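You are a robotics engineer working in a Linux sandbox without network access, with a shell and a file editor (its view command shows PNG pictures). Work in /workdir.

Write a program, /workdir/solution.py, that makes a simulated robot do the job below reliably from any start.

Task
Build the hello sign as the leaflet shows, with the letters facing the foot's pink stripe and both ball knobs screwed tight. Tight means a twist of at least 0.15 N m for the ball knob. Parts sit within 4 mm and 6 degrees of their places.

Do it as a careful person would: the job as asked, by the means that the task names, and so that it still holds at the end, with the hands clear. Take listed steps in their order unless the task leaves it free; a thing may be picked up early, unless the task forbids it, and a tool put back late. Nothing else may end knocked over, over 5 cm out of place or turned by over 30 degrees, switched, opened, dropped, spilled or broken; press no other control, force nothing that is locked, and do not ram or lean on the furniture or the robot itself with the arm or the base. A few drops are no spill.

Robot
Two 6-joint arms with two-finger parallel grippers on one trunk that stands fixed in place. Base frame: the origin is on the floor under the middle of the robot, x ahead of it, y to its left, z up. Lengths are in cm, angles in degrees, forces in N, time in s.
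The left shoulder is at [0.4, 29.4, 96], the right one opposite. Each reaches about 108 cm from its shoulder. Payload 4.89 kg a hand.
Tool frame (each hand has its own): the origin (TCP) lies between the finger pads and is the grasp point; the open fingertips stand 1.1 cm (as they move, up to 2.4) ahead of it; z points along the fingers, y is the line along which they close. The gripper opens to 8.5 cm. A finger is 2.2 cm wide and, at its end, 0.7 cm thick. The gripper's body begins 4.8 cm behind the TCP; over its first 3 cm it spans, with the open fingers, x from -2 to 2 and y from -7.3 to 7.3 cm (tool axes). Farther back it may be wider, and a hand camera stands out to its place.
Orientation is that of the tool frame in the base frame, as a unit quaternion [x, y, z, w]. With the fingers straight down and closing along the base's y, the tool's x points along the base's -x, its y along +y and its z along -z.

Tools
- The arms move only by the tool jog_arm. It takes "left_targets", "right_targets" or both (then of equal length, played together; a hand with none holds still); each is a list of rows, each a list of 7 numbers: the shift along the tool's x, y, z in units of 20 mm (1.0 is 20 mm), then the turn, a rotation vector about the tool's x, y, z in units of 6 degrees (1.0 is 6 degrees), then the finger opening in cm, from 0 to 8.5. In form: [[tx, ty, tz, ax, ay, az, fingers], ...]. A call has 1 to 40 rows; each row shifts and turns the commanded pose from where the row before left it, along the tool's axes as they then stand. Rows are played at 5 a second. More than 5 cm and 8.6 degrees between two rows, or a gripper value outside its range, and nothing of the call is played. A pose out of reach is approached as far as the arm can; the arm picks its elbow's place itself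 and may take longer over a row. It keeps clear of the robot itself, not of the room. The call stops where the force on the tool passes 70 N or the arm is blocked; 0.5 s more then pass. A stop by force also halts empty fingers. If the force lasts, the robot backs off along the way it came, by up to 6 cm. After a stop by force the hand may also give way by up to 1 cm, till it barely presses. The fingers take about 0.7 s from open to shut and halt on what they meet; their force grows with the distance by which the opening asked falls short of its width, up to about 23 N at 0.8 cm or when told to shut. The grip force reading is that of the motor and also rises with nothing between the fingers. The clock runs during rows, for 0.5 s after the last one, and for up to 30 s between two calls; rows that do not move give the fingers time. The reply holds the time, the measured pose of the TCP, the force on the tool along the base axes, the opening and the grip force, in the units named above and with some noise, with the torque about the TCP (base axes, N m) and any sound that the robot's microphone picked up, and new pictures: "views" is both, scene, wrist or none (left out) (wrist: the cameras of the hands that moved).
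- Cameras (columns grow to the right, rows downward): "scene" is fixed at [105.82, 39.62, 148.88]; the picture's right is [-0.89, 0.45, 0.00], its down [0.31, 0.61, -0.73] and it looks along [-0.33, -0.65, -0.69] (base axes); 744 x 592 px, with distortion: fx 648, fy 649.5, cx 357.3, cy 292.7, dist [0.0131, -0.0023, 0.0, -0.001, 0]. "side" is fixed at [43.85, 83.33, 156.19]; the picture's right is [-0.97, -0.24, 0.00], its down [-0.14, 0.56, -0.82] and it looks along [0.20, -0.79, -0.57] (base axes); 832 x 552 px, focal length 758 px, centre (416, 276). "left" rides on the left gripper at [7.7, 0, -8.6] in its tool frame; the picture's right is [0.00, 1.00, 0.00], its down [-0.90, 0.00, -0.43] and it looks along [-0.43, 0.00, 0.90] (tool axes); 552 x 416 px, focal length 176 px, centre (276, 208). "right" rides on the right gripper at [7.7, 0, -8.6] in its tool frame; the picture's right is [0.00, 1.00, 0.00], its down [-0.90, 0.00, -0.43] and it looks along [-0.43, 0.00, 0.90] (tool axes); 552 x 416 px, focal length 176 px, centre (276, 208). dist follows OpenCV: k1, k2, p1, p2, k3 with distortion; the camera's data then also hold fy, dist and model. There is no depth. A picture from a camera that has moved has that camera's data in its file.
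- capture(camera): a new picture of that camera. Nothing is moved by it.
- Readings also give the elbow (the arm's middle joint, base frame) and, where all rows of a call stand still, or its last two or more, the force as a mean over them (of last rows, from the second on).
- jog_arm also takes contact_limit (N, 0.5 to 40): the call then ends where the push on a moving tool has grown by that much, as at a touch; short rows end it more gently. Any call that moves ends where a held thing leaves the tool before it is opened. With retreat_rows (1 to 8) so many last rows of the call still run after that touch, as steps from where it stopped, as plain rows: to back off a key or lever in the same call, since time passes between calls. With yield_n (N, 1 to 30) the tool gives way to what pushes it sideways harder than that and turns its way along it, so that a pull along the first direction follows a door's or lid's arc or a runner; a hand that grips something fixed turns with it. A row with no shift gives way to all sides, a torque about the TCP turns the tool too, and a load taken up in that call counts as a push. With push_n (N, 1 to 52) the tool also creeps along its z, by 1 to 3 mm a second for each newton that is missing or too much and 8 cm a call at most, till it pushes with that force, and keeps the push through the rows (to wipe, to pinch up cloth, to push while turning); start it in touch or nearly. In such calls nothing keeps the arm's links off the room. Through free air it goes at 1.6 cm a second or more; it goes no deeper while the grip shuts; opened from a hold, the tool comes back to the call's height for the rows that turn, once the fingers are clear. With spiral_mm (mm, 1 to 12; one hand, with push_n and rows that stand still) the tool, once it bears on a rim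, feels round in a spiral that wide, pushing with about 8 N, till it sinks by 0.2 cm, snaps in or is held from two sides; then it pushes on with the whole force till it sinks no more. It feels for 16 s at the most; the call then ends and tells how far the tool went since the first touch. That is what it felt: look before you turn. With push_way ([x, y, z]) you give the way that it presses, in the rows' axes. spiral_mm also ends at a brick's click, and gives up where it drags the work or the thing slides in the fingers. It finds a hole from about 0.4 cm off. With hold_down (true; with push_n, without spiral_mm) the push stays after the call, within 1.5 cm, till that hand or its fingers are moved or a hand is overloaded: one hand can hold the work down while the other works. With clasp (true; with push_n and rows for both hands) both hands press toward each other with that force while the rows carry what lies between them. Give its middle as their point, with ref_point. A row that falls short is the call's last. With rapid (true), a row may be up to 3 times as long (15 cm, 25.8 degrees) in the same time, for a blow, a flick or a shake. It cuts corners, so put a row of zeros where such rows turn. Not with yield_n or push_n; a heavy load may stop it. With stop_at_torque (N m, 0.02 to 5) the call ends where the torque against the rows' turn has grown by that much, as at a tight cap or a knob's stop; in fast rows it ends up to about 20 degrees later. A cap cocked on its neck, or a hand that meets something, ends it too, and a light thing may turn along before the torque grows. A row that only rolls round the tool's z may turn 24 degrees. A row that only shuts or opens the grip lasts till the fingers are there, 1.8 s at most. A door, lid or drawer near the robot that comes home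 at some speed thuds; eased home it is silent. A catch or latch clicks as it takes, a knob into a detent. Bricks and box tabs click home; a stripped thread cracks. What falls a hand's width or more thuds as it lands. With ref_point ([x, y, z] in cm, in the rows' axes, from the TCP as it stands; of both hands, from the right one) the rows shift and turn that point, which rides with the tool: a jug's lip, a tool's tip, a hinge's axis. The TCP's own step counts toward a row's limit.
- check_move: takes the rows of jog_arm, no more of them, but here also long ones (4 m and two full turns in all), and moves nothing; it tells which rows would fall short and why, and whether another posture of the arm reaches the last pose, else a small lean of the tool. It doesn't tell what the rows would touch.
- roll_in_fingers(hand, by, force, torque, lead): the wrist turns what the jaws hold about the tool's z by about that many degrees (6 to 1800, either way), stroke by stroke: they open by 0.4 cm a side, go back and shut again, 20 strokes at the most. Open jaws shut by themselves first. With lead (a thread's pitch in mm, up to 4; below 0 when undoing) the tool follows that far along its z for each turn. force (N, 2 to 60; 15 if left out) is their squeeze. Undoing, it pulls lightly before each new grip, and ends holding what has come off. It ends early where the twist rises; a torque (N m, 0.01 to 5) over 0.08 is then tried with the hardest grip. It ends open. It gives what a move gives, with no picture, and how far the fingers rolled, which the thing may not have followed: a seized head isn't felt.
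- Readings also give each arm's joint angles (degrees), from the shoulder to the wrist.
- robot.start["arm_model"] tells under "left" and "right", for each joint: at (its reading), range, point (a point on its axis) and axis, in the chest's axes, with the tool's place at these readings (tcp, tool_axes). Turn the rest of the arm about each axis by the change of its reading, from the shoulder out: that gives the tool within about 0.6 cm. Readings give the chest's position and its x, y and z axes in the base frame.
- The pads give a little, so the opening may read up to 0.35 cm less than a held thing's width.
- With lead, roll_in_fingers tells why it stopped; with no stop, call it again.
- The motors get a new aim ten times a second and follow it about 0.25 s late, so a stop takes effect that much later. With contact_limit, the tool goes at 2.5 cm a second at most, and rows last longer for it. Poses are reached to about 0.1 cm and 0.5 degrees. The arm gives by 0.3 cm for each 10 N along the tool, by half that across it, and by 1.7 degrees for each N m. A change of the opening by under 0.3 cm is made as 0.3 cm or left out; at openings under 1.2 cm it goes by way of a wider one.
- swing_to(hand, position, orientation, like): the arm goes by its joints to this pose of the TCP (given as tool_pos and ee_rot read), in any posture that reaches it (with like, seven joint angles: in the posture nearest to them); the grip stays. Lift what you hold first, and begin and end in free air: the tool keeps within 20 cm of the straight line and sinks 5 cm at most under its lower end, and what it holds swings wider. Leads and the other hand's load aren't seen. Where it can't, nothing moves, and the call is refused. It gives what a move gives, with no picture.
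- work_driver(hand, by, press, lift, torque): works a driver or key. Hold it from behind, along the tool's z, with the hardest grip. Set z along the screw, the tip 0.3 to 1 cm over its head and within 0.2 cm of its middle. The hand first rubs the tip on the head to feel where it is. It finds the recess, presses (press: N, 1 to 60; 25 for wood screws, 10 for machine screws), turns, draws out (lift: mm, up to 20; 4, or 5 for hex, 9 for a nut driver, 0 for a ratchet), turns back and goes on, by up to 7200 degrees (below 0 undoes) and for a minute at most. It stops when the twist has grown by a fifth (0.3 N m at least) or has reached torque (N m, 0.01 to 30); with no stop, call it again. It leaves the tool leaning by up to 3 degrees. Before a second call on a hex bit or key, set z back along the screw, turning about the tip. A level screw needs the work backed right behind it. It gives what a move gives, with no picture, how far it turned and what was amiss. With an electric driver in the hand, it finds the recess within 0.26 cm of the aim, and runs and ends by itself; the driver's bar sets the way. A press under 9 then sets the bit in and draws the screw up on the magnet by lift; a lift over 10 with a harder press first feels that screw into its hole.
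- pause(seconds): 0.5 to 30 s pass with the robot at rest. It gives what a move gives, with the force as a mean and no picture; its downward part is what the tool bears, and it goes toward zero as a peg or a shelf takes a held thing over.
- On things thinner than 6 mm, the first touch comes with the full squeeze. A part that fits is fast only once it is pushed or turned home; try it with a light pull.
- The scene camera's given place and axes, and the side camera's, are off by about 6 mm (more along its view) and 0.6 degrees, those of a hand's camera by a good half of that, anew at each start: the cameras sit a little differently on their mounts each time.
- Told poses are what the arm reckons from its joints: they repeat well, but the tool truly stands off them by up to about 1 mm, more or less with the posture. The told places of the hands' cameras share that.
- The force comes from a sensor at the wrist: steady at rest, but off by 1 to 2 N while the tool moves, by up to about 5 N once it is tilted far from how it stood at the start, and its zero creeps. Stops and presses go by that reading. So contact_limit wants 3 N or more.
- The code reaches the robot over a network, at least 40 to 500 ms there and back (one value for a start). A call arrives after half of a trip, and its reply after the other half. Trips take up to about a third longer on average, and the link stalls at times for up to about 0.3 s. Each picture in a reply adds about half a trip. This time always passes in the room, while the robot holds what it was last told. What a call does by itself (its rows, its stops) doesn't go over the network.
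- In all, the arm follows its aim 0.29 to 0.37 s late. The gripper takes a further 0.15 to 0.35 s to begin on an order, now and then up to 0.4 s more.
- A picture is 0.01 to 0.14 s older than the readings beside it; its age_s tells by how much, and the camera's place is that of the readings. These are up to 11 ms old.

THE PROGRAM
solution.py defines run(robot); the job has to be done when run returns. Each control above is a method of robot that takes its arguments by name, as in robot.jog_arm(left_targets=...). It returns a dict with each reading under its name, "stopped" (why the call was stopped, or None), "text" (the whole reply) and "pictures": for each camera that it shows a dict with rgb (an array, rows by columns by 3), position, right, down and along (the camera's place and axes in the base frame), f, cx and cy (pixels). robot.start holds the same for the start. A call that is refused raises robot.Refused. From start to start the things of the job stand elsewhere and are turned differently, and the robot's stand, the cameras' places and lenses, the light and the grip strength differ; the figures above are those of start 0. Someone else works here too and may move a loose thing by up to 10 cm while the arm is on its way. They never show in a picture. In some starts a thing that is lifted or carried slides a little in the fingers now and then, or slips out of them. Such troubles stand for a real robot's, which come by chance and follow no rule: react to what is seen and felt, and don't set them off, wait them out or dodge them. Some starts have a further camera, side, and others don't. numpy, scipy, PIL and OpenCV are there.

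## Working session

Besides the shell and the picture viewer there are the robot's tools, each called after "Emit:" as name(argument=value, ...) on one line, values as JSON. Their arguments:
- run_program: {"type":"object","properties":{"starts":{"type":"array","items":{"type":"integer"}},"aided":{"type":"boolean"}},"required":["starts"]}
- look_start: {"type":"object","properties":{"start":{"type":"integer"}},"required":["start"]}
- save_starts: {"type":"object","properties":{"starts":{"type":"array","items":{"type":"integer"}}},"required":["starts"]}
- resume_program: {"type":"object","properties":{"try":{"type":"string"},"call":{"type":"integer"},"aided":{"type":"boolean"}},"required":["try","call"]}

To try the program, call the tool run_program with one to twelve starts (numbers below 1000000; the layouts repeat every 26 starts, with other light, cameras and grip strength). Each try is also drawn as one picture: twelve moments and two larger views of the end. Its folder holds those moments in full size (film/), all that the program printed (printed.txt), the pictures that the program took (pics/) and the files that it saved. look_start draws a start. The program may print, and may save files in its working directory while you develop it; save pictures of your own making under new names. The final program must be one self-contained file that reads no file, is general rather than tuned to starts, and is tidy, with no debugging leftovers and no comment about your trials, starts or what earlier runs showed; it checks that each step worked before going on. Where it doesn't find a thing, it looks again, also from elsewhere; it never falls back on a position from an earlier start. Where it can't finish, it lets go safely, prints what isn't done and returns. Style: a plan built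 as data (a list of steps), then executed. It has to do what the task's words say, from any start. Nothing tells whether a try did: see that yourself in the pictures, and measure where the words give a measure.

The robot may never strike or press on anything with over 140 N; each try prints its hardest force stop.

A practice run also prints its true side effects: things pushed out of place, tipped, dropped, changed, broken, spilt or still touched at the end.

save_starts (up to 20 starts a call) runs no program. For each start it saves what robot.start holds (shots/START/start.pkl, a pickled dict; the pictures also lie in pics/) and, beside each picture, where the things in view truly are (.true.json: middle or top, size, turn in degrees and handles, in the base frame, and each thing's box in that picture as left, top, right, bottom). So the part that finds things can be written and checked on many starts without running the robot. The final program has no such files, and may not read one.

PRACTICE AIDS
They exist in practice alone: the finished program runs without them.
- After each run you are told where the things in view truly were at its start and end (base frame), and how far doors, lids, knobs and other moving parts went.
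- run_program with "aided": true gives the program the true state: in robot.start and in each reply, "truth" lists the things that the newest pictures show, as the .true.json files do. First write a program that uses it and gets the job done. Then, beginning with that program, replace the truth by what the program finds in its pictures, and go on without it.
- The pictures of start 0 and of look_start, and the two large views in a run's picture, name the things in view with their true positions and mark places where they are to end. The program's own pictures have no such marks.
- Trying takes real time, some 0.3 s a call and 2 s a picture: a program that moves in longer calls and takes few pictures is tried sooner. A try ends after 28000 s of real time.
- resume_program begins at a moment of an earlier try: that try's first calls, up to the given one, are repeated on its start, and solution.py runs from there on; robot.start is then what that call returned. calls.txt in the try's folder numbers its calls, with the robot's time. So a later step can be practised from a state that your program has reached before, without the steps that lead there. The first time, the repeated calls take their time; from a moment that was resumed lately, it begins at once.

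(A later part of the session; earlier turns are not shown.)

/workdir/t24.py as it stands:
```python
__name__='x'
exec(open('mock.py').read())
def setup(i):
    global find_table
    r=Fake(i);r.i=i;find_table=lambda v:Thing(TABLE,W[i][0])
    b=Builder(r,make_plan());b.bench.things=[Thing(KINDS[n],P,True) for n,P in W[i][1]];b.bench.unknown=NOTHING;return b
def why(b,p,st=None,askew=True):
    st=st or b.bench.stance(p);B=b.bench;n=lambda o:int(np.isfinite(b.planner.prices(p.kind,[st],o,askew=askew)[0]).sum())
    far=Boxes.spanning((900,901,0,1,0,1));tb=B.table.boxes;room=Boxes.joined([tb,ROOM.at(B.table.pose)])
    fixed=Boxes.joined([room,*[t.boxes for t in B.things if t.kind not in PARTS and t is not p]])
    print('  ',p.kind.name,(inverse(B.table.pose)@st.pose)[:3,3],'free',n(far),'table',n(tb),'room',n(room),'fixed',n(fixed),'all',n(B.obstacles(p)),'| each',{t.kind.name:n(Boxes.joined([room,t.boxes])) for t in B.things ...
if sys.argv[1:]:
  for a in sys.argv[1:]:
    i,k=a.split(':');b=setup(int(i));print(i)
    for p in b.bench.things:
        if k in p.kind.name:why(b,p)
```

View /workdir/v/a.png

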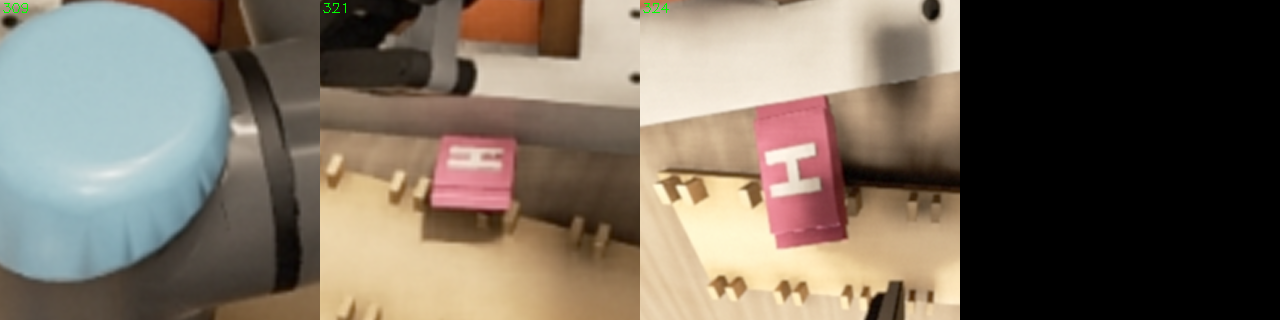

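```bash
cd /workdir && wc -l dev/*.py | tail -20 && ls runs/047_start78 | head -40 && cat st2f.py stuck.py t71.py mkr.py
```

```text
    22 dev/x11.py
    38 dev/x2.py
    26 dev/x3.py
    19 dev/x4.py
    27 dev/x5.py
    18 dev/x6.py
    13 dev/x7.py
     9 dev/x8.py
     5 dev/x9.py
    60 dev/x_base.py
    99 dev/x_lab.py
    88 dev/x_log.py
    15 dev/x_resume.py
    34 dev/x_t1.py
    30 dev/x_t2.py
    30 dev/x_t2b.py
    26 dev/x_t3.py
    21 dev/x_t4.py
    28 dev/x_truth.py
  2924 total
calls.txt
caps.pkl
film
film.png
log.txt
pics
printed.txt
solution.py
start.pkl
state134.pkl
state175.pkl
state202.pkl
state243.pkl
state267.pkl
state304.pkl
state44.pkl
# st2f.py RUN_START CALL -> v/fail_<RUN_START>.pkl (for t53.py / stuck.py)
import sys,pickle,glob,numpy as np
r,s=sys.argv[1].split('_');d=f'runs/{int(r):03d}_start{s}';S=pickle.load(open(f'{d}/state{sys.argv[2]}.pkl','rb'))
steps=[(t,j) for t,j in S['todo'] if j is not None]
pickle.dump((int(s)%26,S['table'],[(n,P,se) for n,P,su,se in S['things']],steps[0][1],steps,np.array([10,-20,110,80,90,0.])),open(f'v/fail_{r}_{s}.pkl','wb'))
import sys;argv=sys.argv[1:];sys.argv=sys.argv[:1]
exec(open('t24.py').read())
def load(f):
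    i,T,things,k,steps,q=pickle.load(open(f,'rb'));b=setup(i);b.bench.things=[Thing(KINDS[n],P,True,seated=s) for n,P,s in things];todo=list(b.todo);b.todo=[]
    for title,j in steps:
        s=next(s for s in todo if s.title==title);todo.remove(s);b.todo.append(s);b.part_for[s]=b.bench.things[j]
    r=b.arm.robot;h=b.arm.side;T=b.arm.linkage.tool(q);r.r=dict(r.r);r.r.update({h+'_tool_pos':T[:3,3],h+'_ee_rot':Rotation.from_matrix(T[:3,:3]).as_quat(),h+'_joint angles':np.insert(q,2,0)});b.arm.reading=r.r
    return b,b.bench.things[k]
if argv and argv[0]!='-':
  for f in argv:
    b,p=load(f);step=b.step_of(p);t=time.process_time();P=p.pose;where=carry(inverse(b.bench.table.pose),[p.middle])[0,:2].round(0)
    n=lambda o:int(np.isfinite(b.planner.prices(p.kind,[b.bench.stance(p)],o,askew=True)[0]).sum());info=n(b.bench.obstacles(p)),n(b.bench.table.boxes)
    try:b.bring(p,lambda:b.goals(step));res='ok'
    except Trouble as e:res='STUCK '+str(e)
    print(f.split("stuck_")[-1][:-4],p.kind.name,where,P[2,:3].round(0),info,res,' '.join(b.arm.robot.log),'%.1fs'%(time.process_time()-t),flush=True)
import sys,os;A=sys.argv[1:];sys.argv=[sys.argv[0],'-']
exec(open('stuck.py').read())
for a in A:
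    r,c=a.split(':');os.system(f'python3 st2f.py {r} {c}')
    b,p=load(f'v/fail_{r}.pkl');S=pickle.load(open('runs/%03d_start%s/state%s.pkl'%(int(r.split('_')[0]),r.split('_')[1],c),'rb'))
    b.bench.table.pose=S['table'];b.bench.idle_arm=Boxes(*S['idle'])
    p=b.bench.of(RED_TULIP)[0];step=b.step_of(p)
    print(a,p.pose[:3,3],p.pose[:3,2],'foot',b.foot.pose[:3,3],heading(b.foot.pose[:3,0]))
    then=Boxes.joined([b.future(step)])
    for name,ob in (('now',b.bench.obstacles(p)),('then',then),('then+.3',then.grown(.3))):
        fin=b.planner.prices(p.kind,b.goals(step),ob)[0].min(0);tk=b.planner.prices(p.kind,[b.bench.stance(p)],ob)[0][0]
        print(' ',name,'finish',np.flatnonzero(np.isfinite(fin)),'take',np.flatnonzero(np.isfinite(tk)),tk[np.isfinite(tk)].round(1))
    m=b.moves(Errand(p,lambda:b.goals(step)));print('  moves',[(x.grasp,x.last,round(x.cost,1),bool(b.reach_for(p,x))) for x in m[:4]])
import sys,glob,pickle,base64,os
run=glob.glob(f'/workdir/runs/{int(sys.argv[1]):03d}_start{sys.argv[2]}')[0];S=pickle.load(open(f'{run}/state{sys.argv[3]}.pkl','rb'))
st=pickle.load(open(run+'/start.pkl','rb'));S['model']=st['arm_model']
open('dev/x_resume.py','w').write('''
import base64
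S=pickle.loads(base64.b64decode(%r))
KINDS={k.name:k for k in (*PARTS,FOOT,BLOCK,HOLDER,LEAFLET)}
find_table=lambda v:Thing(TABLE,S['table'])
first_views=lambda *a:None
@wrap(Builder,'__init__')
def w_resume(old,b,robot,plan):
    robot.start=dict(robot.start,arm_model=S['model']);old(b,robot,plan);D.n=%s
    b.bench.things=[Thing(KINDS[k],P,s,seated=z) for k,P,s,z in S['things']];b.bench.unknown=NOTHING;b.bench.idle_arm=Boxes(*S['idle'])
    for k,e in S['errors'].items():b.eyes.cameras[k].error=e
    left=list(plan);b.todo=[]
    for title,i in S['todo'][::-1]:
        s=next(s for s in left[::-1] if s.title==title);left.remove(s);b.todo.insert(0,s)
        if i is not None:b.part_for[s]=b.bench.things[i]
'''%(base64.b64encode(pickle.dumps(S)),sys.argv[3]))
os.system('./mkd.sh x_log.py x_resume.py '+' '.join(sys.argv[4:]));print(os.path.basename(run))
```

```bash
cd /workdir && cat dev/c_kit.py dev/d_plan.py
```

```text
# ---------------------------------------------------------------- the kit

HUES = {  # how a colour differs from the table's: direction and its spread, least and most strength
    "table": (0, 999, -1, 0.14), "white": (-135, 45, 0.13, 0.75), "pale": (80, 45, 0.1, 0.55), "brown": (35, 30, 0.22, 1.15),
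    "gold": (76, 19, 0.36, 9), "orange": (25, 19, 0.62, 9), "pink": (-37, 20, 0.38, 1.8), "red": (-10, 16, 0.75, 9),
    "teal": (-172, 19, 0.65, 9), "blue": (-130, 20, 0.5, 9), "purple": (-78, 21, 0.45, 9), "green": (160, 40, 0.2, 1.3)}
SHADES = {  # how a patch differs from what is round it: weights of its red, green, blue and weakest channel
    "bright": (0.67, 0.67, 0.67, 0), "dark": (-0.67, -0.67, -0.67, 0), "whiter": (0, 0, 0, 1.3),
    "yellower": (0, 1.3, -1.3, 0), "redder": (2, -2, 0, 0)}
COLOURS = [*HUES, *SHADES]


def slab(*span):
    return Boxes.spanning(span).corners()


def rings(place, *levels):
    """Points on circles round an upright line, each given by its height and radius."""
    return np.vstack([place + Z * z + 1.01 * radius * turn(Z, np.arange(0, 360, 22.5))[:, :3, 0] for z, radius in levels])


class Look:
    """What a thing looks like: convex patches, each of one colour. The first one's is the thing's own."""

    def __init__(self, *patches):
        self.colour = COLOURS.index(patches[0][0])
        self.colours = np.array([COLOURS.index(colour) for colour, _ in patches])
        self.middles = np.array([points.mean(0) for _, points in patches])
        hulls = [ConvexHull(points) for _, points in patches]
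        planes = [np.unique(hull.equations.round(5), axis=0) for hull in hulls]
        self.planes, self.firsts = np.vstack(planes), np.cumsum([0, *map(len, planes)])[:-1]
        self.owners = np.repeat(np.arange(len(planes)), [len(own) for own in planes])
        samples = []
        for number, hull in enumerate(hulls):
            for face, corner in zip(*np.nonzero(hull.neighbors > np.arange(hull.nsimplex)[:, None])):
                normals = hull.equations[[face, hull.neighbors[face, corner]], :3]
                a, b = hull.points[np.delete(hull.simplices[face], corner)]
                count = int(min(np.linalg.norm(b - a) / 0.3, 40)) + 1
                if normals[0] @ normals[1] < 0.9999 and np.linalg.norm(b - a) > 0.06:
                    samples += [(a + (b - a) * (n + 0.5) / count, (b - a) / count, normals, number) for n in range(count)]
        self.points, self.steps, self.normals, self.patches = map(np.array, zip(*samples))

    def outline(self, eye):
        """The samples that lie on the patches' outlines as seen from a place, and that the thing itself leaves free."""
        front = np.einsum("nki,ni->nk", self.normals, eye - self.points) > 0
        rim = np.flatnonzero(front[:, 0] != front[:, 1])
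        alike = self.colours[self.patches[rim], None] == self.colours
        shared = alike[:, self.owners] & (self.owners < self.patches[rim, None])    # an edge of two patches counts once
        slope = (self.points[rim] - eye) @ self.planes[:, :3].T
        share = -(self.planes @ (*eye, 1) + np.where(shared, -0.004, 0.004)) / np.where(slope == 0, 1e-9, slope)
        enter = np.maximum.reduceat(np.where(slope < 0, share, -np.inf), self.firsts, 1)
        leave = np.minimum.reduceat(np.where(slope < 0, np.inf, share), self.firsts, 1)
        return rim[~((enter < leave) & (leave > 0) & (alike | (enter < 1))).any(1)]


@dataclass
class Grasps:
    """Ways to hold a part: the tool's pose in the part's frame, the width held, and how little it is liked."""
    tools: np.ndarray
    widths: np.ndarray
    costs: np.ndarray

    @staticmethod
    def joined(groups):
        return Grasps(*(np.concatenate(column) for column in zip(*map(astuple, groups))))


def pinches(points, across, width, inward, angles, beyond, cost=0.0):
    """Grasps that close along `across`, come along `inward` turned by each angle, and pass each point by `beyond`."""
    tools, costs = [], []
    for point, angle, side in itertools.product(points, angles, (1, -1)):
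        way = turn(across, angle)[:3, :3] @ inward
        depth, aside = beyond(angle) if callable(beyond) else (beyond, 0)
        tools.append(aimed(point + way * (depth - fingertip(width)) + aside * np.cross(across, way), way, side * across))
        costs.append(cost(angle) if callable(cost) else cost)
    return Grasps(np.array(tools), np.full(len(tools), width), np.array(costs, float))


def down_to(floor):
    """How far slanted pads pass a point, and stand aside of it, to cover it best with a corner `floor` beyond it."""
    def beyond(angle):
        sine, cosine = abs(np.sin(np.radians(angle))), np.cos(np.radians(angle))
        edge = min(1.1, floor / (2 * sine + 1e-9))
        return (floor - edge * sine) / cosine, np.sign(angle) * (1.1 - edge)
    return beyond


def by_slant(per_degree, straight=0.0):
    return lambda angle: straight + per_degree * abs(angle)


@dataclass(eq=False)
class Kind:
    """A sort of thing.

    `alike` are the turns that leave it the same, `twins` those that leave its outline the same; `rests` are the ways
    to set it down on the table, and `lies` the ways in which it may be found there. `telltale` is the place that tells
    the twins apart, and `face` the side from which that is seen best.
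    """
    name: str
    boxes: Boxes
    look: Look
    grasps: Grasps = None
    alike: np.ndarray = field(default_factory=lambda: np.eye(4)[None])
    twins: np.ndarray = field(default_factory=lambda: np.eye(4)[None])
    rests: tuple = ()
    lies: tuple = (np.eye(4),)
    telltale: tuple = None
    face: tuple = (0, 0, 0)

    def __post_init__(self):
        self.middle = self.boxes.frames[0, :3, 3]
        self.box_colours = [self.look.colour, self.look.colours[-1] if "tulip" in self.name else self.look.colour]
        self.telltale = self.middle if self.telltale is None else self.telltale
        if self.grasps is not None and np.abs(self.boxes.corners()).max() > 3:    # long enough to meet the hand
            hands = [hand_shape(width + 0.2).at(tool) for tool, width in zip(self.grasps.tools, self.grasps.widths)]
            room = clearance(np.array([hand.frames for hand in hands]), np.array([hand.halves for hand in hands]),
                             self.boxes, 1)
            self.grasps = Grasps(*(column[room > 0.05] for column in astuple(self.grasps)))


SLANTS = (-60, -45, -30, -15, 0, 15, 30, 45, 60)
ANY_TURN = turn(Z, np.arange(0, 360, 15))
HALF_TURN = turn(Z, [0, 180])
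FLIPS = np.concatenate([HALF_TURN, turn(X, 180) @ HALF_TURN])
TABLE_TOP = 74.0

TABLE = Kind("table", Boxes.spanning((0, 70, 0, 200, -5, 0)),
             Look(*[(colour, slab(0, 65, 0, 130, -0.01, 0)) for colour in ("table", "bright")]))

BOARD = turn(Y, 30)
LEAFLET = Kind("leaflet", Boxes.spanning((-0.2, 6, -21.2, 21.2, 0, 30.2)).at(BOARD),
               Look(("white", carry(BOARD, slab(0, 0.05, -21, 21, 0, 29.7)))))

STEM_HOLES = ((-7.8, -2.1), (-8, 2.1), (8, 0))      # for the yellow, the red and the purple tulip
FOOT = Kind(
    "foot", Boxes.spanning((-10, 10, -4, 4, 0, 4)),
    Look(("white", slab(-10, 10, -4, 4, 0, 4)), ("bright", slab(-10, 10, -4, 4, 3.99, 4.01)),
         ("redder", slab(-6, 6, -4.02, -4, 1.65, 2.35)),
         *[("dark", slab(x - 1.03, x + 1.03, -1.23, 1.23, 4.01, 4.02)) for x in (-4, 4)],
         *[("dark", rings((x, y, 0), (4.01, 0.34), (4.02, 0.34))) for x, y in STEM_HOLES]),
    Grasps.joined([pinches([(x, 0, 2.6)], Y, 8.0, -Z, SLANTS[1:-1], 0.8, abs(x)) for x in (-1.5, 0, 1.5)]),
    twins=HALF_TURN)

BLOCK_HOLES = (-2.75, 2.75)
BLOCK = Kind(
    "tulip block", Boxes.spanning((-10.8, 10.8, -2.5, 2.5, 0, 3.2)),
    Look(("pale", slab(-10.8, 10.8, -2.5, 2.5, 0, 3.2)), ("bright", slab(-10.8, 10.8, -2.5, 2.5, 3.19, 3.21)),
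         *[("dark", rings((x, 0, 0), (3.21, 0.34), (3.22, 0.34))) for x in BLOCK_HOLES]),
    alike=HALF_TURN)

HOLDER = Kind(
    "tile holder", Boxes.spanning((-11, 11, -4.4, 4.4, 0, 1.0), *[
        (x - 1.0, x + 1.0, y - 0.6, y + 0.6, 1.0, 2.3) for x in np.arange(-2, 3) * 4.6 for y in (-3.8, 3.8)]),
    Look(("pale", slab(-11, 11, -4.4, 4.4, 0, 1.0)), ("bright", slab(-11, 11, -4.4, 4.4, 0.99, 1.01))),
    alike=HALF_TURN)

LYING_POST = shift(z=[1, 1.2, 1, 1.2]) @ turn(Y, 90) @ turn(Z, [0, 90, 180, 270]) @ shift(z=-12)
POST = Kind(
    "post", Boxes.spanning((-1, 1, -1.2, 1.2, 0, 22.5), (-0.6, -0.1, -0.25, 0.25, 22.5, 24.7)),
    Look(("brown", slab(-1, 0.25, -1.2, 1.2, 0, 22.5)),
         *[("brown", slab(0.2, 1, 0.4 * side, 1.2 * side, 0, 22.5)) for side in (-1, 1)],
         ("yellower", rings((-0.35, 0, 0), (22.5, 0.26), (24.6, 0.26)))),
    Grasps.joined(
        [pinches([(0, 0, z)], X, 2.0, side * Y, SLANTS, down_to(0.95), abs(z - 14) / 12)
         for z in (6, 10, 14, 17, 20) for side in (1, -1)]
        + [pinches([(0, 0, z)], Y, 2.4, side * X, SLANTS, down_to(0.75), abs(z - 14) / 12)
           for z in (6, 10, 14, 19) for side in (1, -1)]
        + [pinches([(0, 0, 21.3)], Y, 2.4, -Z, (-30, -15, 0, 15, 30), 0.5)]),
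    twins=shift(z=11.25) @ FLIPS @ shift(z=-11.25),
    rests=(*LYING_POST, np.eye(4)),
    lies=(shift(z=1.2) @ turn(X, 90) @ shift(z=-11.25), shift(z=1) @ turn(Y, 90) @ shift(z=-11.25)),
    telltale=(-0.35, 0, 23), face=(0, 0, 0.4))

TILE_RESTS = (shift(z=1.9), shift(z=0.6) @ turn(X, -90), shift(z=0.75) @ turn(X, 90))
TILE_GRASPS = Grasps.joined(
    [pinches([(0, -0.1, 0.6)], Y, 1.4, -Z, SLANTS, lambda angle: (1 - 0.015 * abs(angle), 0), by_slant(0.03)),
     pinches([(0, -0.1, -0.6)], Y, 1.4, Z, SLANTS, lambda angle: (1 - 0.015 * abs(angle), 0), 1.0),
     pinches([(1.0, -0.1, 0)], Y, 1.4, -X, (-45, -30, 0, 30, 45), 0.7, 1.0),
     pinches([(-1.0, -0.1, 0)], Y, 1.4, X, (-45, -30, 0, 30, 45), 0.7, 1.0),
     pinches([(2.3, -0.1, 1.0)], Y, 1.4, -Z, (38, 48), 0.8, 2.5),
     pinches([(-2.3, -0.1, 1.0)], Y, 1.4, -Z, (-38, -48), 0.8, 2.5),
     pinches([(0, 0, 0)], X, 7.4, Y, SLANTS, down_to(0.45), 1.5),
     pinches([(0, 0, 0)], X, 7.4, -Y, SLANTS, down_to(0.45), 1.5),
     pinches([(0, 0, 0)], X, 7.4, -Z, (-15, 0, 15), 0.3, 1.5),
     pinches([(0, 0, 0)], Z, 3.8, Y, SLANTS, down_to(0.45), 1.0),
     pinches([(0, 0, 0)], Z, 3.8, -Y, SLANTS, down_to(0.45), 1.0)])


def tile(letter, colour, strokes, symmetric=False):
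    """A letter tile; each stroke of its letter is given by its corners (x, z)."""
    return Kind(
        f"letter {letter}", Boxes.spanning((-2.9, 2.9, -0.8, 0.6, -1.9, 1.9), (-3.7, 3.7, -0.33, 0.33, -1.9, 1.9)),
        Look((colour, slab(-2.9, 2.9, -0.6, 0.6, -1.9, 1.9)), (colour, slab(-3.7, 3.7, -0.33, 0.33, -1.9, 1.9)),
             *[("whiter", np.array([(x, y, z) for x, z in stroke for y in (-0.8, -0.6)])) for stroke in strokes]),
        TILE_GRASPS, twins=HALF_TURN if symmetric else FLIPS, rests=TILE_RESTS,
        lies=TILE_RESTS[:2], face=(0, -1, 0))


def bar(x0, x1, z0, z1):
    return list(itertools.product((x0, x1), (z0, z1)))


STEM, BASE = bar(-1.08, -0.46, -1.35, 1.35), bar(-0.5, 1.05, -1.35, -0.74)
TILE_H = tile("H", "pink", [STEM, bar(0.46, 1.08, -1.35, 1.35), bar(-0.5, 0.5, -0.3, 0.3)], symmetric=True)
TILE_E = tile("E", "teal", [STEM, BASE, bar(-0.5, 1.05, 0.74, 1.35), bar(-0.5, 0.75, -0.3, 0.3)])
TILE_L = tile("L", "blue", [STEM, BASE])
TILE_O = tile("O", "orange", [[turn(Z, angle + end)[:2, 0] * size for end in (-24, 24)
                               for size in ((0.66, 0.8), (1.3, 1.44))] for angle in range(0, 360, 45)], symmetric=True)

RAIL = Kind(
    "rail", Boxes.spanning((-6, 6, -1.3, 1.3, -0.6, 0.6)),
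    Look(("brown", slab(-6, 6, -1.3, 1.3, -0.6, 0.6)), ("dark", slab(-0.62, 0.62, -0.5, 0.5, 0.6, 0.61)),
         *[("dark", rings((x, 0, 0), (0.6, 0.35), (0.61, 0.35))) for x in (-4.35, 4.35)]),
    Grasps.joined([pinches([(x, 0, 0)], Y, 2.6, -Z, SLANTS[1:-1], down_to(0.4), by_slant(0.02, abs(x) / 3))
                   for x in (-4.5, -2.5, 0, 2.5, 4.5)]),
    alike=HALF_TURN, rests=(shift(z=0.6),), lies=(shift(z=0.6), shift(z=1.3) @ turn(X, 90)))

KNOB_RESTS = (shift(z=1.35) @ turn(Y, -75), shift(z=1.9))
KNOB_UP = KNOB_RESTS[0][2, :3]
KNOB_TURNS = np.array([KNOB_RESTS[1], *turn(Z, [0, 90, 180, 270]) @ shift(x=-0.3) @ KNOB_RESTS[0]])
KNOB = Kind(
    "knob", Boxes.spanning((-1, 1, -1, 1, -1, 1), (-0.7, 0.7, -0.7, 0.7, -1.9, 0)),
    Look(("gold", rings(0, *[(1.35 * np.sin(a), 1.35 * np.cos(a)) for a in np.radians(np.arange(-60, 81, 20))])),
         ("gold", rings(0, (-1.9, 0.9), (-0.9, 0.9)))),
    Grasps.joined([pinches([(0, 0, 0)], Y, 2.7, -Z, np.arange(0, 76, 12.5), 0.6)]
                  + [pinches([(0, 0, 0)], unit(Y + skew * Z), 2.7, unit(skew * Y - Z), (50, 75), 0.6, 0.8)
                     for skew in (-0.2, 0.2)]
                  + [pinches([-0.3 * np.sign(across[2]) * across], across, 3.3, -KNOB_UP, (-57, -47, -35, 0, 35, 47, 57), 0.5, 30)
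                     for across in turn(KNOB_UP, [30, 54, 78, 102, 126, 150])[:, :3, 1]]),
    alike=ANY_TURN, twins=turn(KNOB_UP, np.arange(0, 360, 30)), rests=KNOB_RESTS, lies=KNOB_RESTS)

LOBE = np.vstack([carry(shift(0.8, 0, 3.5) @ turn(X, 90), rings(0, (-0.6, 1), (0.6, 1))), slab(0, 0.2, -0.6, 0.6, 1.3, 2)])
FLAT_HEART = shift(z=0.7) @ turn(X, 90) @ shift(z=-3)
HEART = Kind(
    "heart", Boxes.spanning((-1.8, 1.8, -0.6, 0.6, 1.1, 4.5), (-0.6, 0.6, -0.5, 0.5, 0, 1.1)),
    Look(("red", LOBE), ("red", LOBE * (-1, 1, 1)), ("red", slab(-1.1, 1.1, -0.8, 0.8, 1.1, 1.3))),
    Grasps.joined([pinches([(0, 0, 3.2)], Y, 1.2, -Z, np.arange(-60, 61, 7.5), 0.7, by_slant(0.02)),
                   pinches([(0, 0, 3.4)], X, 3.6, -Z, np.arange(-60, 61, 7.5), 0.7, 1.0),
                   pinches([(0, 0, 3.5)], X, 3.6, Y, SLANTS, down_to(0.5), 2.0),
                   pinches([(0, 0, 2.25)], Z, 4.5, Y, SLANTS, down_to(0.5), 2.0)]),
    alike=HALF_TURN, rests=(FLAT_HEART, np.eye(4)), lies=(shift(z=2.1), FLAT_HEART))


def tulip(name, colour, length):
    head = length - 1.2
    lying = shift(z=1.2) @ turn(Y, 90 - np.degrees(0.9 / head)) @ shift(z=-head)
    return Kind(
        f"{name} tulip", Boxes.spanning((-1.2, 1.2, -1.2, 1.2, head - 1.2, length), (-0.3, 0.3, -0.3, 0.3, 0, head)),
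        Look((colour, rings(Z * length, (-3.1, 0.35), (-2.35, 0.95), (-1.3, 1.05), (0, 0.85))),
             ("dark", rings(0, (0, 0.08), (0.1, 0.22), (0.3, 0.3), (4, 0.3))),
             ("green", rings(0, (3.2, 0.3), (length - 3.1, 0.3)))),
        Grasps.joined([pinches([(0, 0, head - 3.9)], Y, 0.6, -Z, (45, 60, 75), 0.8),
                       pinches([(0, 0, head)], Y, 2.4, -Z, SLANTS[4:], 0.8, 1.5),
                       pinches([(0, 0, head)], Y, 2.4, -X, SLANTS, down_to(0.85), 2.0),
                       pinches([(0, 0, head - 3.9)], Y, 0.6, -X, SLANTS, down_to(0.6), 2.5)]),
        alike=ANY_TURN, rests=(lying,), lies=(shift(z=0.6), lying))


TULIPS = RED_TULIP, PURPLE_TULIP, YELLOW_TULIP = (
    tulip("red", "red", 15.4), tulip("purple", "purple", 12.9), tulip("yellow", "gold", 10.4))
TILES = (TILE_H, TILE_E, TILE_L, TILE_O)
PARTS = (POST, *TILES, RAIL, KNOB, HEART, *TULIPS)
< truncated lines 266-309 >
...def strain(self, joints):
        """How awkward postures are: stretched out, or near a wrist's limit."""
        return (np.maximum(30 - joints[..., 2], 0) / 15 + np.maximum(np.abs(joints[..., 4] - 90) - 45, 0) / 25
                + np.maximum(np.abs(joints[..., 5]) - 150, 0) / 20)

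    def rate(self, tools, widths, openings, rise, obstacles):
        """The cost of having the hand at each pose: it comes in open, shuts and rises. Infinite where it cannot."""
        stops = np.array([tools, tools @ shift(z=-RUN_IN / 2), tools @ shift(z=-RUN_IN), shift(z=rise) @ tools])
        joints, reached = self.linkage.solve(stops)
        fine = reached.all(0) & (np.abs(joints - joints[0]).max((0, 2)) < 70)
        room = np.where(fine, ROOMY, -1.0)
        for stop, gaps in ((0, openings), (2, openings), (1, openings), (0, widths), (3, widths)):
            for gap in np.unique(gaps[room > 0]):
                some = np.flatnonzero((gaps == gap) & (room > 0))
                room[some] = np.minimum(room[some], self.slack(joints[stop, some], gap, obstacles, enough=1.0))
        slant = np.degrees(np.arccos(np.clip(-tools[:, 2, 2], -1, 1)))
        cost = self.strain(joints[0]) + (slant / 55) ** 2 + 1.5 * (1 - room) ** 2
        return np.where(room > 0, cost, np.inf)

    def keeps_off(self, kind, poses, tools):
        """Whether the arm itself stays clear of a part while the hand comes in to it and holds it."""
        joints = self.linkage.solve(np.array([tools, tools @ shift(z=-RUN_IN)]))[0]
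        balls = carry(inverse(poses), self.linkage.balls(self.linkage.links(joints)))
        return (kind.boxes.distances(balls).min(-1) - ARM_RADII).min((0, 2)) > 0.7

    def path(self, start, goal, gap, obstacles, load=None, allowed=None):
        """Postures that lead from one to another clear of everything, or None. `allowed` vets the tool's poses."""
        ends = np.array([start, goal])
        for roomy, growth, rounds in ((3.0, 0.12, 16), (1.6, 0.05, 30), (0.8, 0.01, 80)):
            spare = np.minimum(self.slack(ends, gap, obstacles, load, roomy), roomy) - 0.1

            def free(joints):
                away = np.linalg.norm((joints[:, None] - ends) * JOINT_SWEEP, axis=-1)
                needed = np.minimum((spare + growth * away).min(1), roomy - 0.1)
                fine = self.slack(joints, gap, obstacles, load, roomy) >= needed
                return fine if allowed is None else fine & allowed(self.linkage.tool(joints))

            way = self.connect(ends, free, rounds)
            if way is not None:
                return self.shortened(way, free)
        return None

    @staticmethod
    def advance(starts, goals, free, stride=1.0):
        """The share of each straight way that is free."""
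        counts = (np.linalg.norm((goals - starts) * JOINT_SWEEP, axis=-1) / stride).astype(int) + 1
        done, going = np.zeros(len(starts), int), np.arange(len(starts))
        while len(going):
            steps = np.minimum(done[going, None] + np.arange(1, max(64 // len(going), 6) + 1), counts[going, None])
            joints = starts[going, None] + (steps / counts[going, None])[..., None] * (goals - starts)[going, None]
            fine = np.logical_and.accumulate(free(joints.reshape(-1, 6)).reshape(steps.shape), 1)
            done[going] = np.maximum(done[going], (steps * fine).max(1))
            going = going[fine[:, -1] & (done[going] < counts[going])]
        return done / counts

    def connect(self, ends, free, rounds):
        """Grows a tree of free ways from each end till the two meet."""
        nodes, parents, sides = ends, np.array([-1, -1]), np.array([0, 1])

        def grow(side, targets):
            nonlocal nodes, parents, sides
            own = np.flatnonzero(sides == side)
            near = own[np.linalg.norm((nodes[own] - targets[:, None]) * JOINT_SWEEP, axis=-1).argmin(1)]
            share = self.advance(nodes[near], targets, free)
            kept = np.flatnonzero(share > 0)
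            reached = nodes[near] + share[:, None] * (targets - nodes[near])
            nodes, parents = np.vstack([nodes, reached[kept]]), np.r_[parents, near[kept]]
            sides = np.r_[sides, np.full(len(kept), side)]
            return len(nodes) - len(kept) + np.arange(len(kept)), kept, share[kept]

        def lineage(node):
            return [] if node < 0 else [nodes[node], *lineage(parents[node])]

        fresh = np.array([1])
        for number in range(rounds):
            side = number % 2
            if len(fresh):
                added, kept, share = grow(side, nodes[fresh])
                if (share == 1).any():
                    ways = [np.array(lineage(a)[:0:-1] + lineage(b))
                            for a, b in zip(added[share == 1], fresh[kept[share == 1]])]
                    way = min(ways, key=lambda w: np.linalg.norm(np.diff(w, axis=0) * JOINT_SWEEP, axis=-1).sum())
                    return way[::-1] if side else way
            fresh = grow(side, self.detours(nodes[sides == side], nodes[sides != side]))[0]
        return None

    def detours(self, near, far, count=20):
        """Random postures round and above some others, some of them part of the way to further ones."""
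        near, far = self.random.choice(near, count), self.random.choice(far, count)
        tools = self.linkage.tool(near + np.clip(self.random.uniform(-1, 0.7, (count, 1)), 0, 1) * (far - near))
        spread = self.random.uniform(3, 16, (count, 1))
        step = spread * (self.random.uniform(0, 1, (count, 1)) * Z + self.random.normal(0, 0.4, (count, 3))
                         - self.random.uniform(0, 0.5, (count, 1)) * tools[:, :3, 2])
        sway = Rotation.from_rotvec(spread / 70 * self.random.normal(0, 1, (count, 3))).as_matrix()
        joints, reached = self.linkage.solve(pose(step) @ tools @ pose(axes=sway))
        return np.vstack([joints[reached], far[:1]])

    def shortened(self, way, free):
        """Cuts the corners of a way where that is free."""
        for _ in range(2 if len(way) > 2 else 0):
            dense = np.vstack([np.linspace(a, b, 3, endpoint=False) for a, b in zip(way, way[1:])] + [way[-1:]])[::-1]
            kept = [0]
            while kept[-1] < len(dense) - 1:
                later = dense[kept[-1] + 1:]
                share = self.advance(np.broadcast_to(dense[kept[-1]], later.shape), later, free)
                kept.append(kept[-1] + 1 + np.flatnonzero(share == 1).max(initial=0))
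            way = dense[kept]
        return way

    def prices(self, kind, stances, obstacles, wanted=True, askew=False, grasps=None):
        """For each stance and grasp: the least cost, the part's pose with it, and how much wider the fingers open."""
        grasps = grasps or kind.grasps
        poses = np.array([stance.pose for stance in stances])[:, None, None] @ kind.alike[:, None]
        wider = np.zeros((len(kind.alike), len(grasps.widths)))
        if askew:
            poses, wider = yielding(kind, poses[0], obstacles)
        tools = poses @ grasps.tools
        worth = wanted & (-tools[..., 2, 2] > np.cos(np.radians(stances[0].slant))) & (grasps.widths + wider <= 8)
        stance, like, grasp = np.nonzero(worth)
        rises, costs = np.array([(s.rise, s.cost) for s in stances])[stance].T
        widths, extra = grasps.widths[grasp], wider[like, grasp]
        table = np.full(worth.shape, np.inf)
        table[worth] = (self.rate(tools[worth], widths, np.minimum(widths + PLAY + extra, WIDEST), rises, obstacles)
                        + costs + 4 * np.sqrt(extra))
        fine = np.isfinite(table)
        if kind in (POST, *TULIPS) and fine.any():
            table[fine] += np.where(self.keeps_off(kind, (tools @ inverse(grasps.tools))[fine], tools[fine]), 0, np.inf)
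        best = table.argmin(1)
        chosen = np.take_along_axis(tools, best[:, None, :, None, None], 1)[:, 0]
        return table.min(1), chosen @ inverse(grasps.tools), np.take_along_axis(wider, best, 0)

    def moves(self, kind, start, goals, stopovers, now, then=None):
        """Next moves that lead a part to one of its goals among the obstacles of `now`, the best first.

        `stopovers` gives the stances where it may be set down on the way. With `then`, the part only goes to a
        stopover for now, and the last move is to be made among those obstacles.
        """
        placing, place_poses, _ = self.prices(kind, goals, then or now)
        placing = placing + kind.grasps.costs
        finish, moves = placing.min(0), []
        if not np.isfinite(finish).any():
            return []
        if then is None:
            taking, take_poses, _ = self.prices(kind, [start], now, np.isfinite(finish))
            moves = [Move(taking[0, g] + finish[g], g, take_poses[0, g], 0.0, goals[k], place_poses[k, g], True)
                     for g, k in enumerate(placing.argmin(0)) if np.isfinite(taking[0, g] + finish[g])]
        if kind.rests and min((move.cost for move in moves), default=np.inf) > REGRASP:
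            moves += self.moves_by_way_of(kind, start, stopovers(), finish, now, then)
        return sorted(moves, key=lambda move: move.cost)

    def moves_by_way_of(self, kind, start, stances, finish, now, then):
        if not stances:
            return []
        taking, take_poses, wider = (column[0] for column in self.prices(kind, [start], now, askew=True))
        if not np.isfinite(taking).any():
            return []
        carrying = 0.3 * kind.grasps.costs
        wanted = (taking + carrying < (taking + carrying).min() + 8) | np.isfinite(finish)
        setting, set_poses, _ = self.prices(kind, stances, now, wanted)
        last = setting
        if then is not None:
            last, amply = (self.prices(kind, stances, then.grown(by), np.isfinite(finish))[0] for by in (0, LEEWAY))
            last = last + REGRASP * np.isinf(amply)
        onward = (last + finish).min(1)
        at_once = np.array([then is None or stance.host is None for stance in stances])
        if not np.isfinite(taking + setting + onward[:, None])[at_once].any():
            setting, set_poses, _ = self.prices(kind, stances, now, np.isfinite(taking) | (carrying < 2))
            for _ in range(2):
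                via = (setting + carrying + REGRASP + onward[:, None]).min(0)
                onward = np.minimum(onward, (setting + via).min(1))
        onward[~at_once] = np.inf
        total = taking + carrying + setting + REGRASP + onward[:, None]
        return [Move(total[k, g], g, take_poses[g], wider[g], stances[k], set_poses[k, g], False)
                for k, g in zip(*np.unravel_index(np.argsort(total, axis=None)[:40], total.shape))
                if np.isfinite(total[k, g])]

    def drags(self, kind, frame, shifts, obstacles, middle):
        """Drags that make a part easier to take, or else bring it nearer the work's middle, the best first."""
        if kind in TULIPS:      # sideways, it would roll out from under the fingertip
            shifts = shifts[np.abs(unit(shifts) @ frame[:3, 2]) > 0.9]
        body = kind.boxes.only([kind.boxes.halves.max(1).argmax()]).at(frame)
        lengthwise = body.halves * (body.halves > 4)
        spots = np.unique(carry(body.frames[0], lengthwise * [[-0.7], [0], [0.7]]), axis=0)
        surface = carry(frame, kind.look.points)
        spots[:, 2] = [surface[np.linalg.norm((surface - spot)[:, :2], axis=1) < 2.2, 2].max() for spot in spots]
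        tools = touches(spots)
        costs = np.linalg.norm((tools[:, :3, 3] - body.frames[0, :3, 3])[:, :2], axis=1) / 4
        costs += self.rate(tools, 0 * costs, 0 * costs, 1.0, obstacles)
        best = np.argsort(costs)[:min(np.isfinite(costs).sum(), 400)]
        if not len(best):
            return
        ease = np.array([np.exp(-self.prices(kind, [Stance(there)], obstacles, askew=True)[0] / 2).sum()
                         + np.exp(-7 - np.linalg.norm(Thing(kind, there).middle - middle) / 5)
                         for there in (frame, *pose(shifts) @ frame)])
        topples = (kind is RAIL) * (np.abs(unit(shifts) @ frame[:3, 2]) > 0.9)
        gains = (ease[1:] + topples) / (1 + np.linalg.norm(shifts, axis=1) / 20) - 1.2 * ease[0]
        for step in shifts[np.argsort(-gains)[:(gains > 0).sum()]]:
            start, stroke, step = np.outer(ROLL, unit(step)) if kind is KNOB else (0 * step, step, step)
            cost = costs[best] + sum(self.rate(pose(start + share * stroke) @ tools[best], 0 * best, 0 * best, 1.0,
                                               obstacles) for share in (0, 0.5, 1))
            if np.isfinite(cost).any():
                yield Drag(pose(start) @ tools[best[cost.argmin()]], stroke, pose(step) @ frame)


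def touches(spots):
    """Poses in which the lowest edge of the shut fingertips rests on one of some spots."""
    turns = (turn(Z, np.arange(0, 360, 7.5))[:, None, None] @ turn(Y, np.arange(180, 105, -5))[:, None]
             @ turn(Z, [0, 90, 180, 270])).reshape(-1, 4, 4)
    edges = np.sign(turns[:, 2, :3].round(6)) * (-1.1, -0.7, -fingertip(0))
    return (pose(spots)[:, None] @ turns @ pose(-edges)).reshape(-1, 4, 4)


@dataclass
class Move:
    """Taking a part with one grasp and setting it somewhere."""
    cost: float
    grasp: int
    source: np.ndarray
    wider: float
    stance: Stance
    target: np.ndarray
    last: bool


@dataclass
class Drag:
    """A stroke of the shut fingers that slides a part toward a target."""
    tool: np.ndarray
    stroke: np.ndarray
    target: np.ndarray


def yielding(kind, likes, obstacles):
    """The poses that a part takes on when fingers shut on it askew, and how much wider they open for that.

    Both are given for each way and each grasp. A lying post rolls between the fingers, and flat sides turn to the pads.
    """
    widths = kind.grasps.widths
    poses, wider = [np.broadcast_to(like, kind.grasps.tools.shape) for like in likes], [0 * widths] * len(likes)
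    for like in likes if kind in (RAIL, *TILES) else ():
        tools = like @ kind.grasps.tools
        pivots = (tools @ shift(z=fingertip(widths) - 0.6))[:, :3, 3]
        for angle in (-50, -40, -30, -15, 15, 30, 40, 50):
            poses.append(pose(pivots) @ turn(Z, angle) @ pose(-pivots) @ like)
            room = clearance((shift(z=0.3) @ poses[-1])[:, None] @ kind.boxes.frames, kind.boxes.halves, obstacles, 1)
            span = (widths + 2.2 * np.sin(np.radians(abs(angle)))) / np.cos(np.radians(angle))
            wider.append(np.where((room > 0.25) & (np.abs(tools[:, 2, 1]) < 0.1), (span - widths).round(1), WIDEST))
    for angle in (-24, -16, -8, 8, 16, 24) if kind is POST else ():
        rolled = likes[0, 0] @ turn(Z, angle)
        upward = max((side * rolled[:3, axis] for axis in (0, 1) for side in (1, -1)), key=lambda way: way[2])
        poses.append(np.broadcast_to(pose(upward * abs(angle) / 26) @ rolled, poses[0].shape))
        wider.append(0 * widths + round(abs(angle) / 50, 1))
    return np.array(poses)[None], np.array(wider)
```

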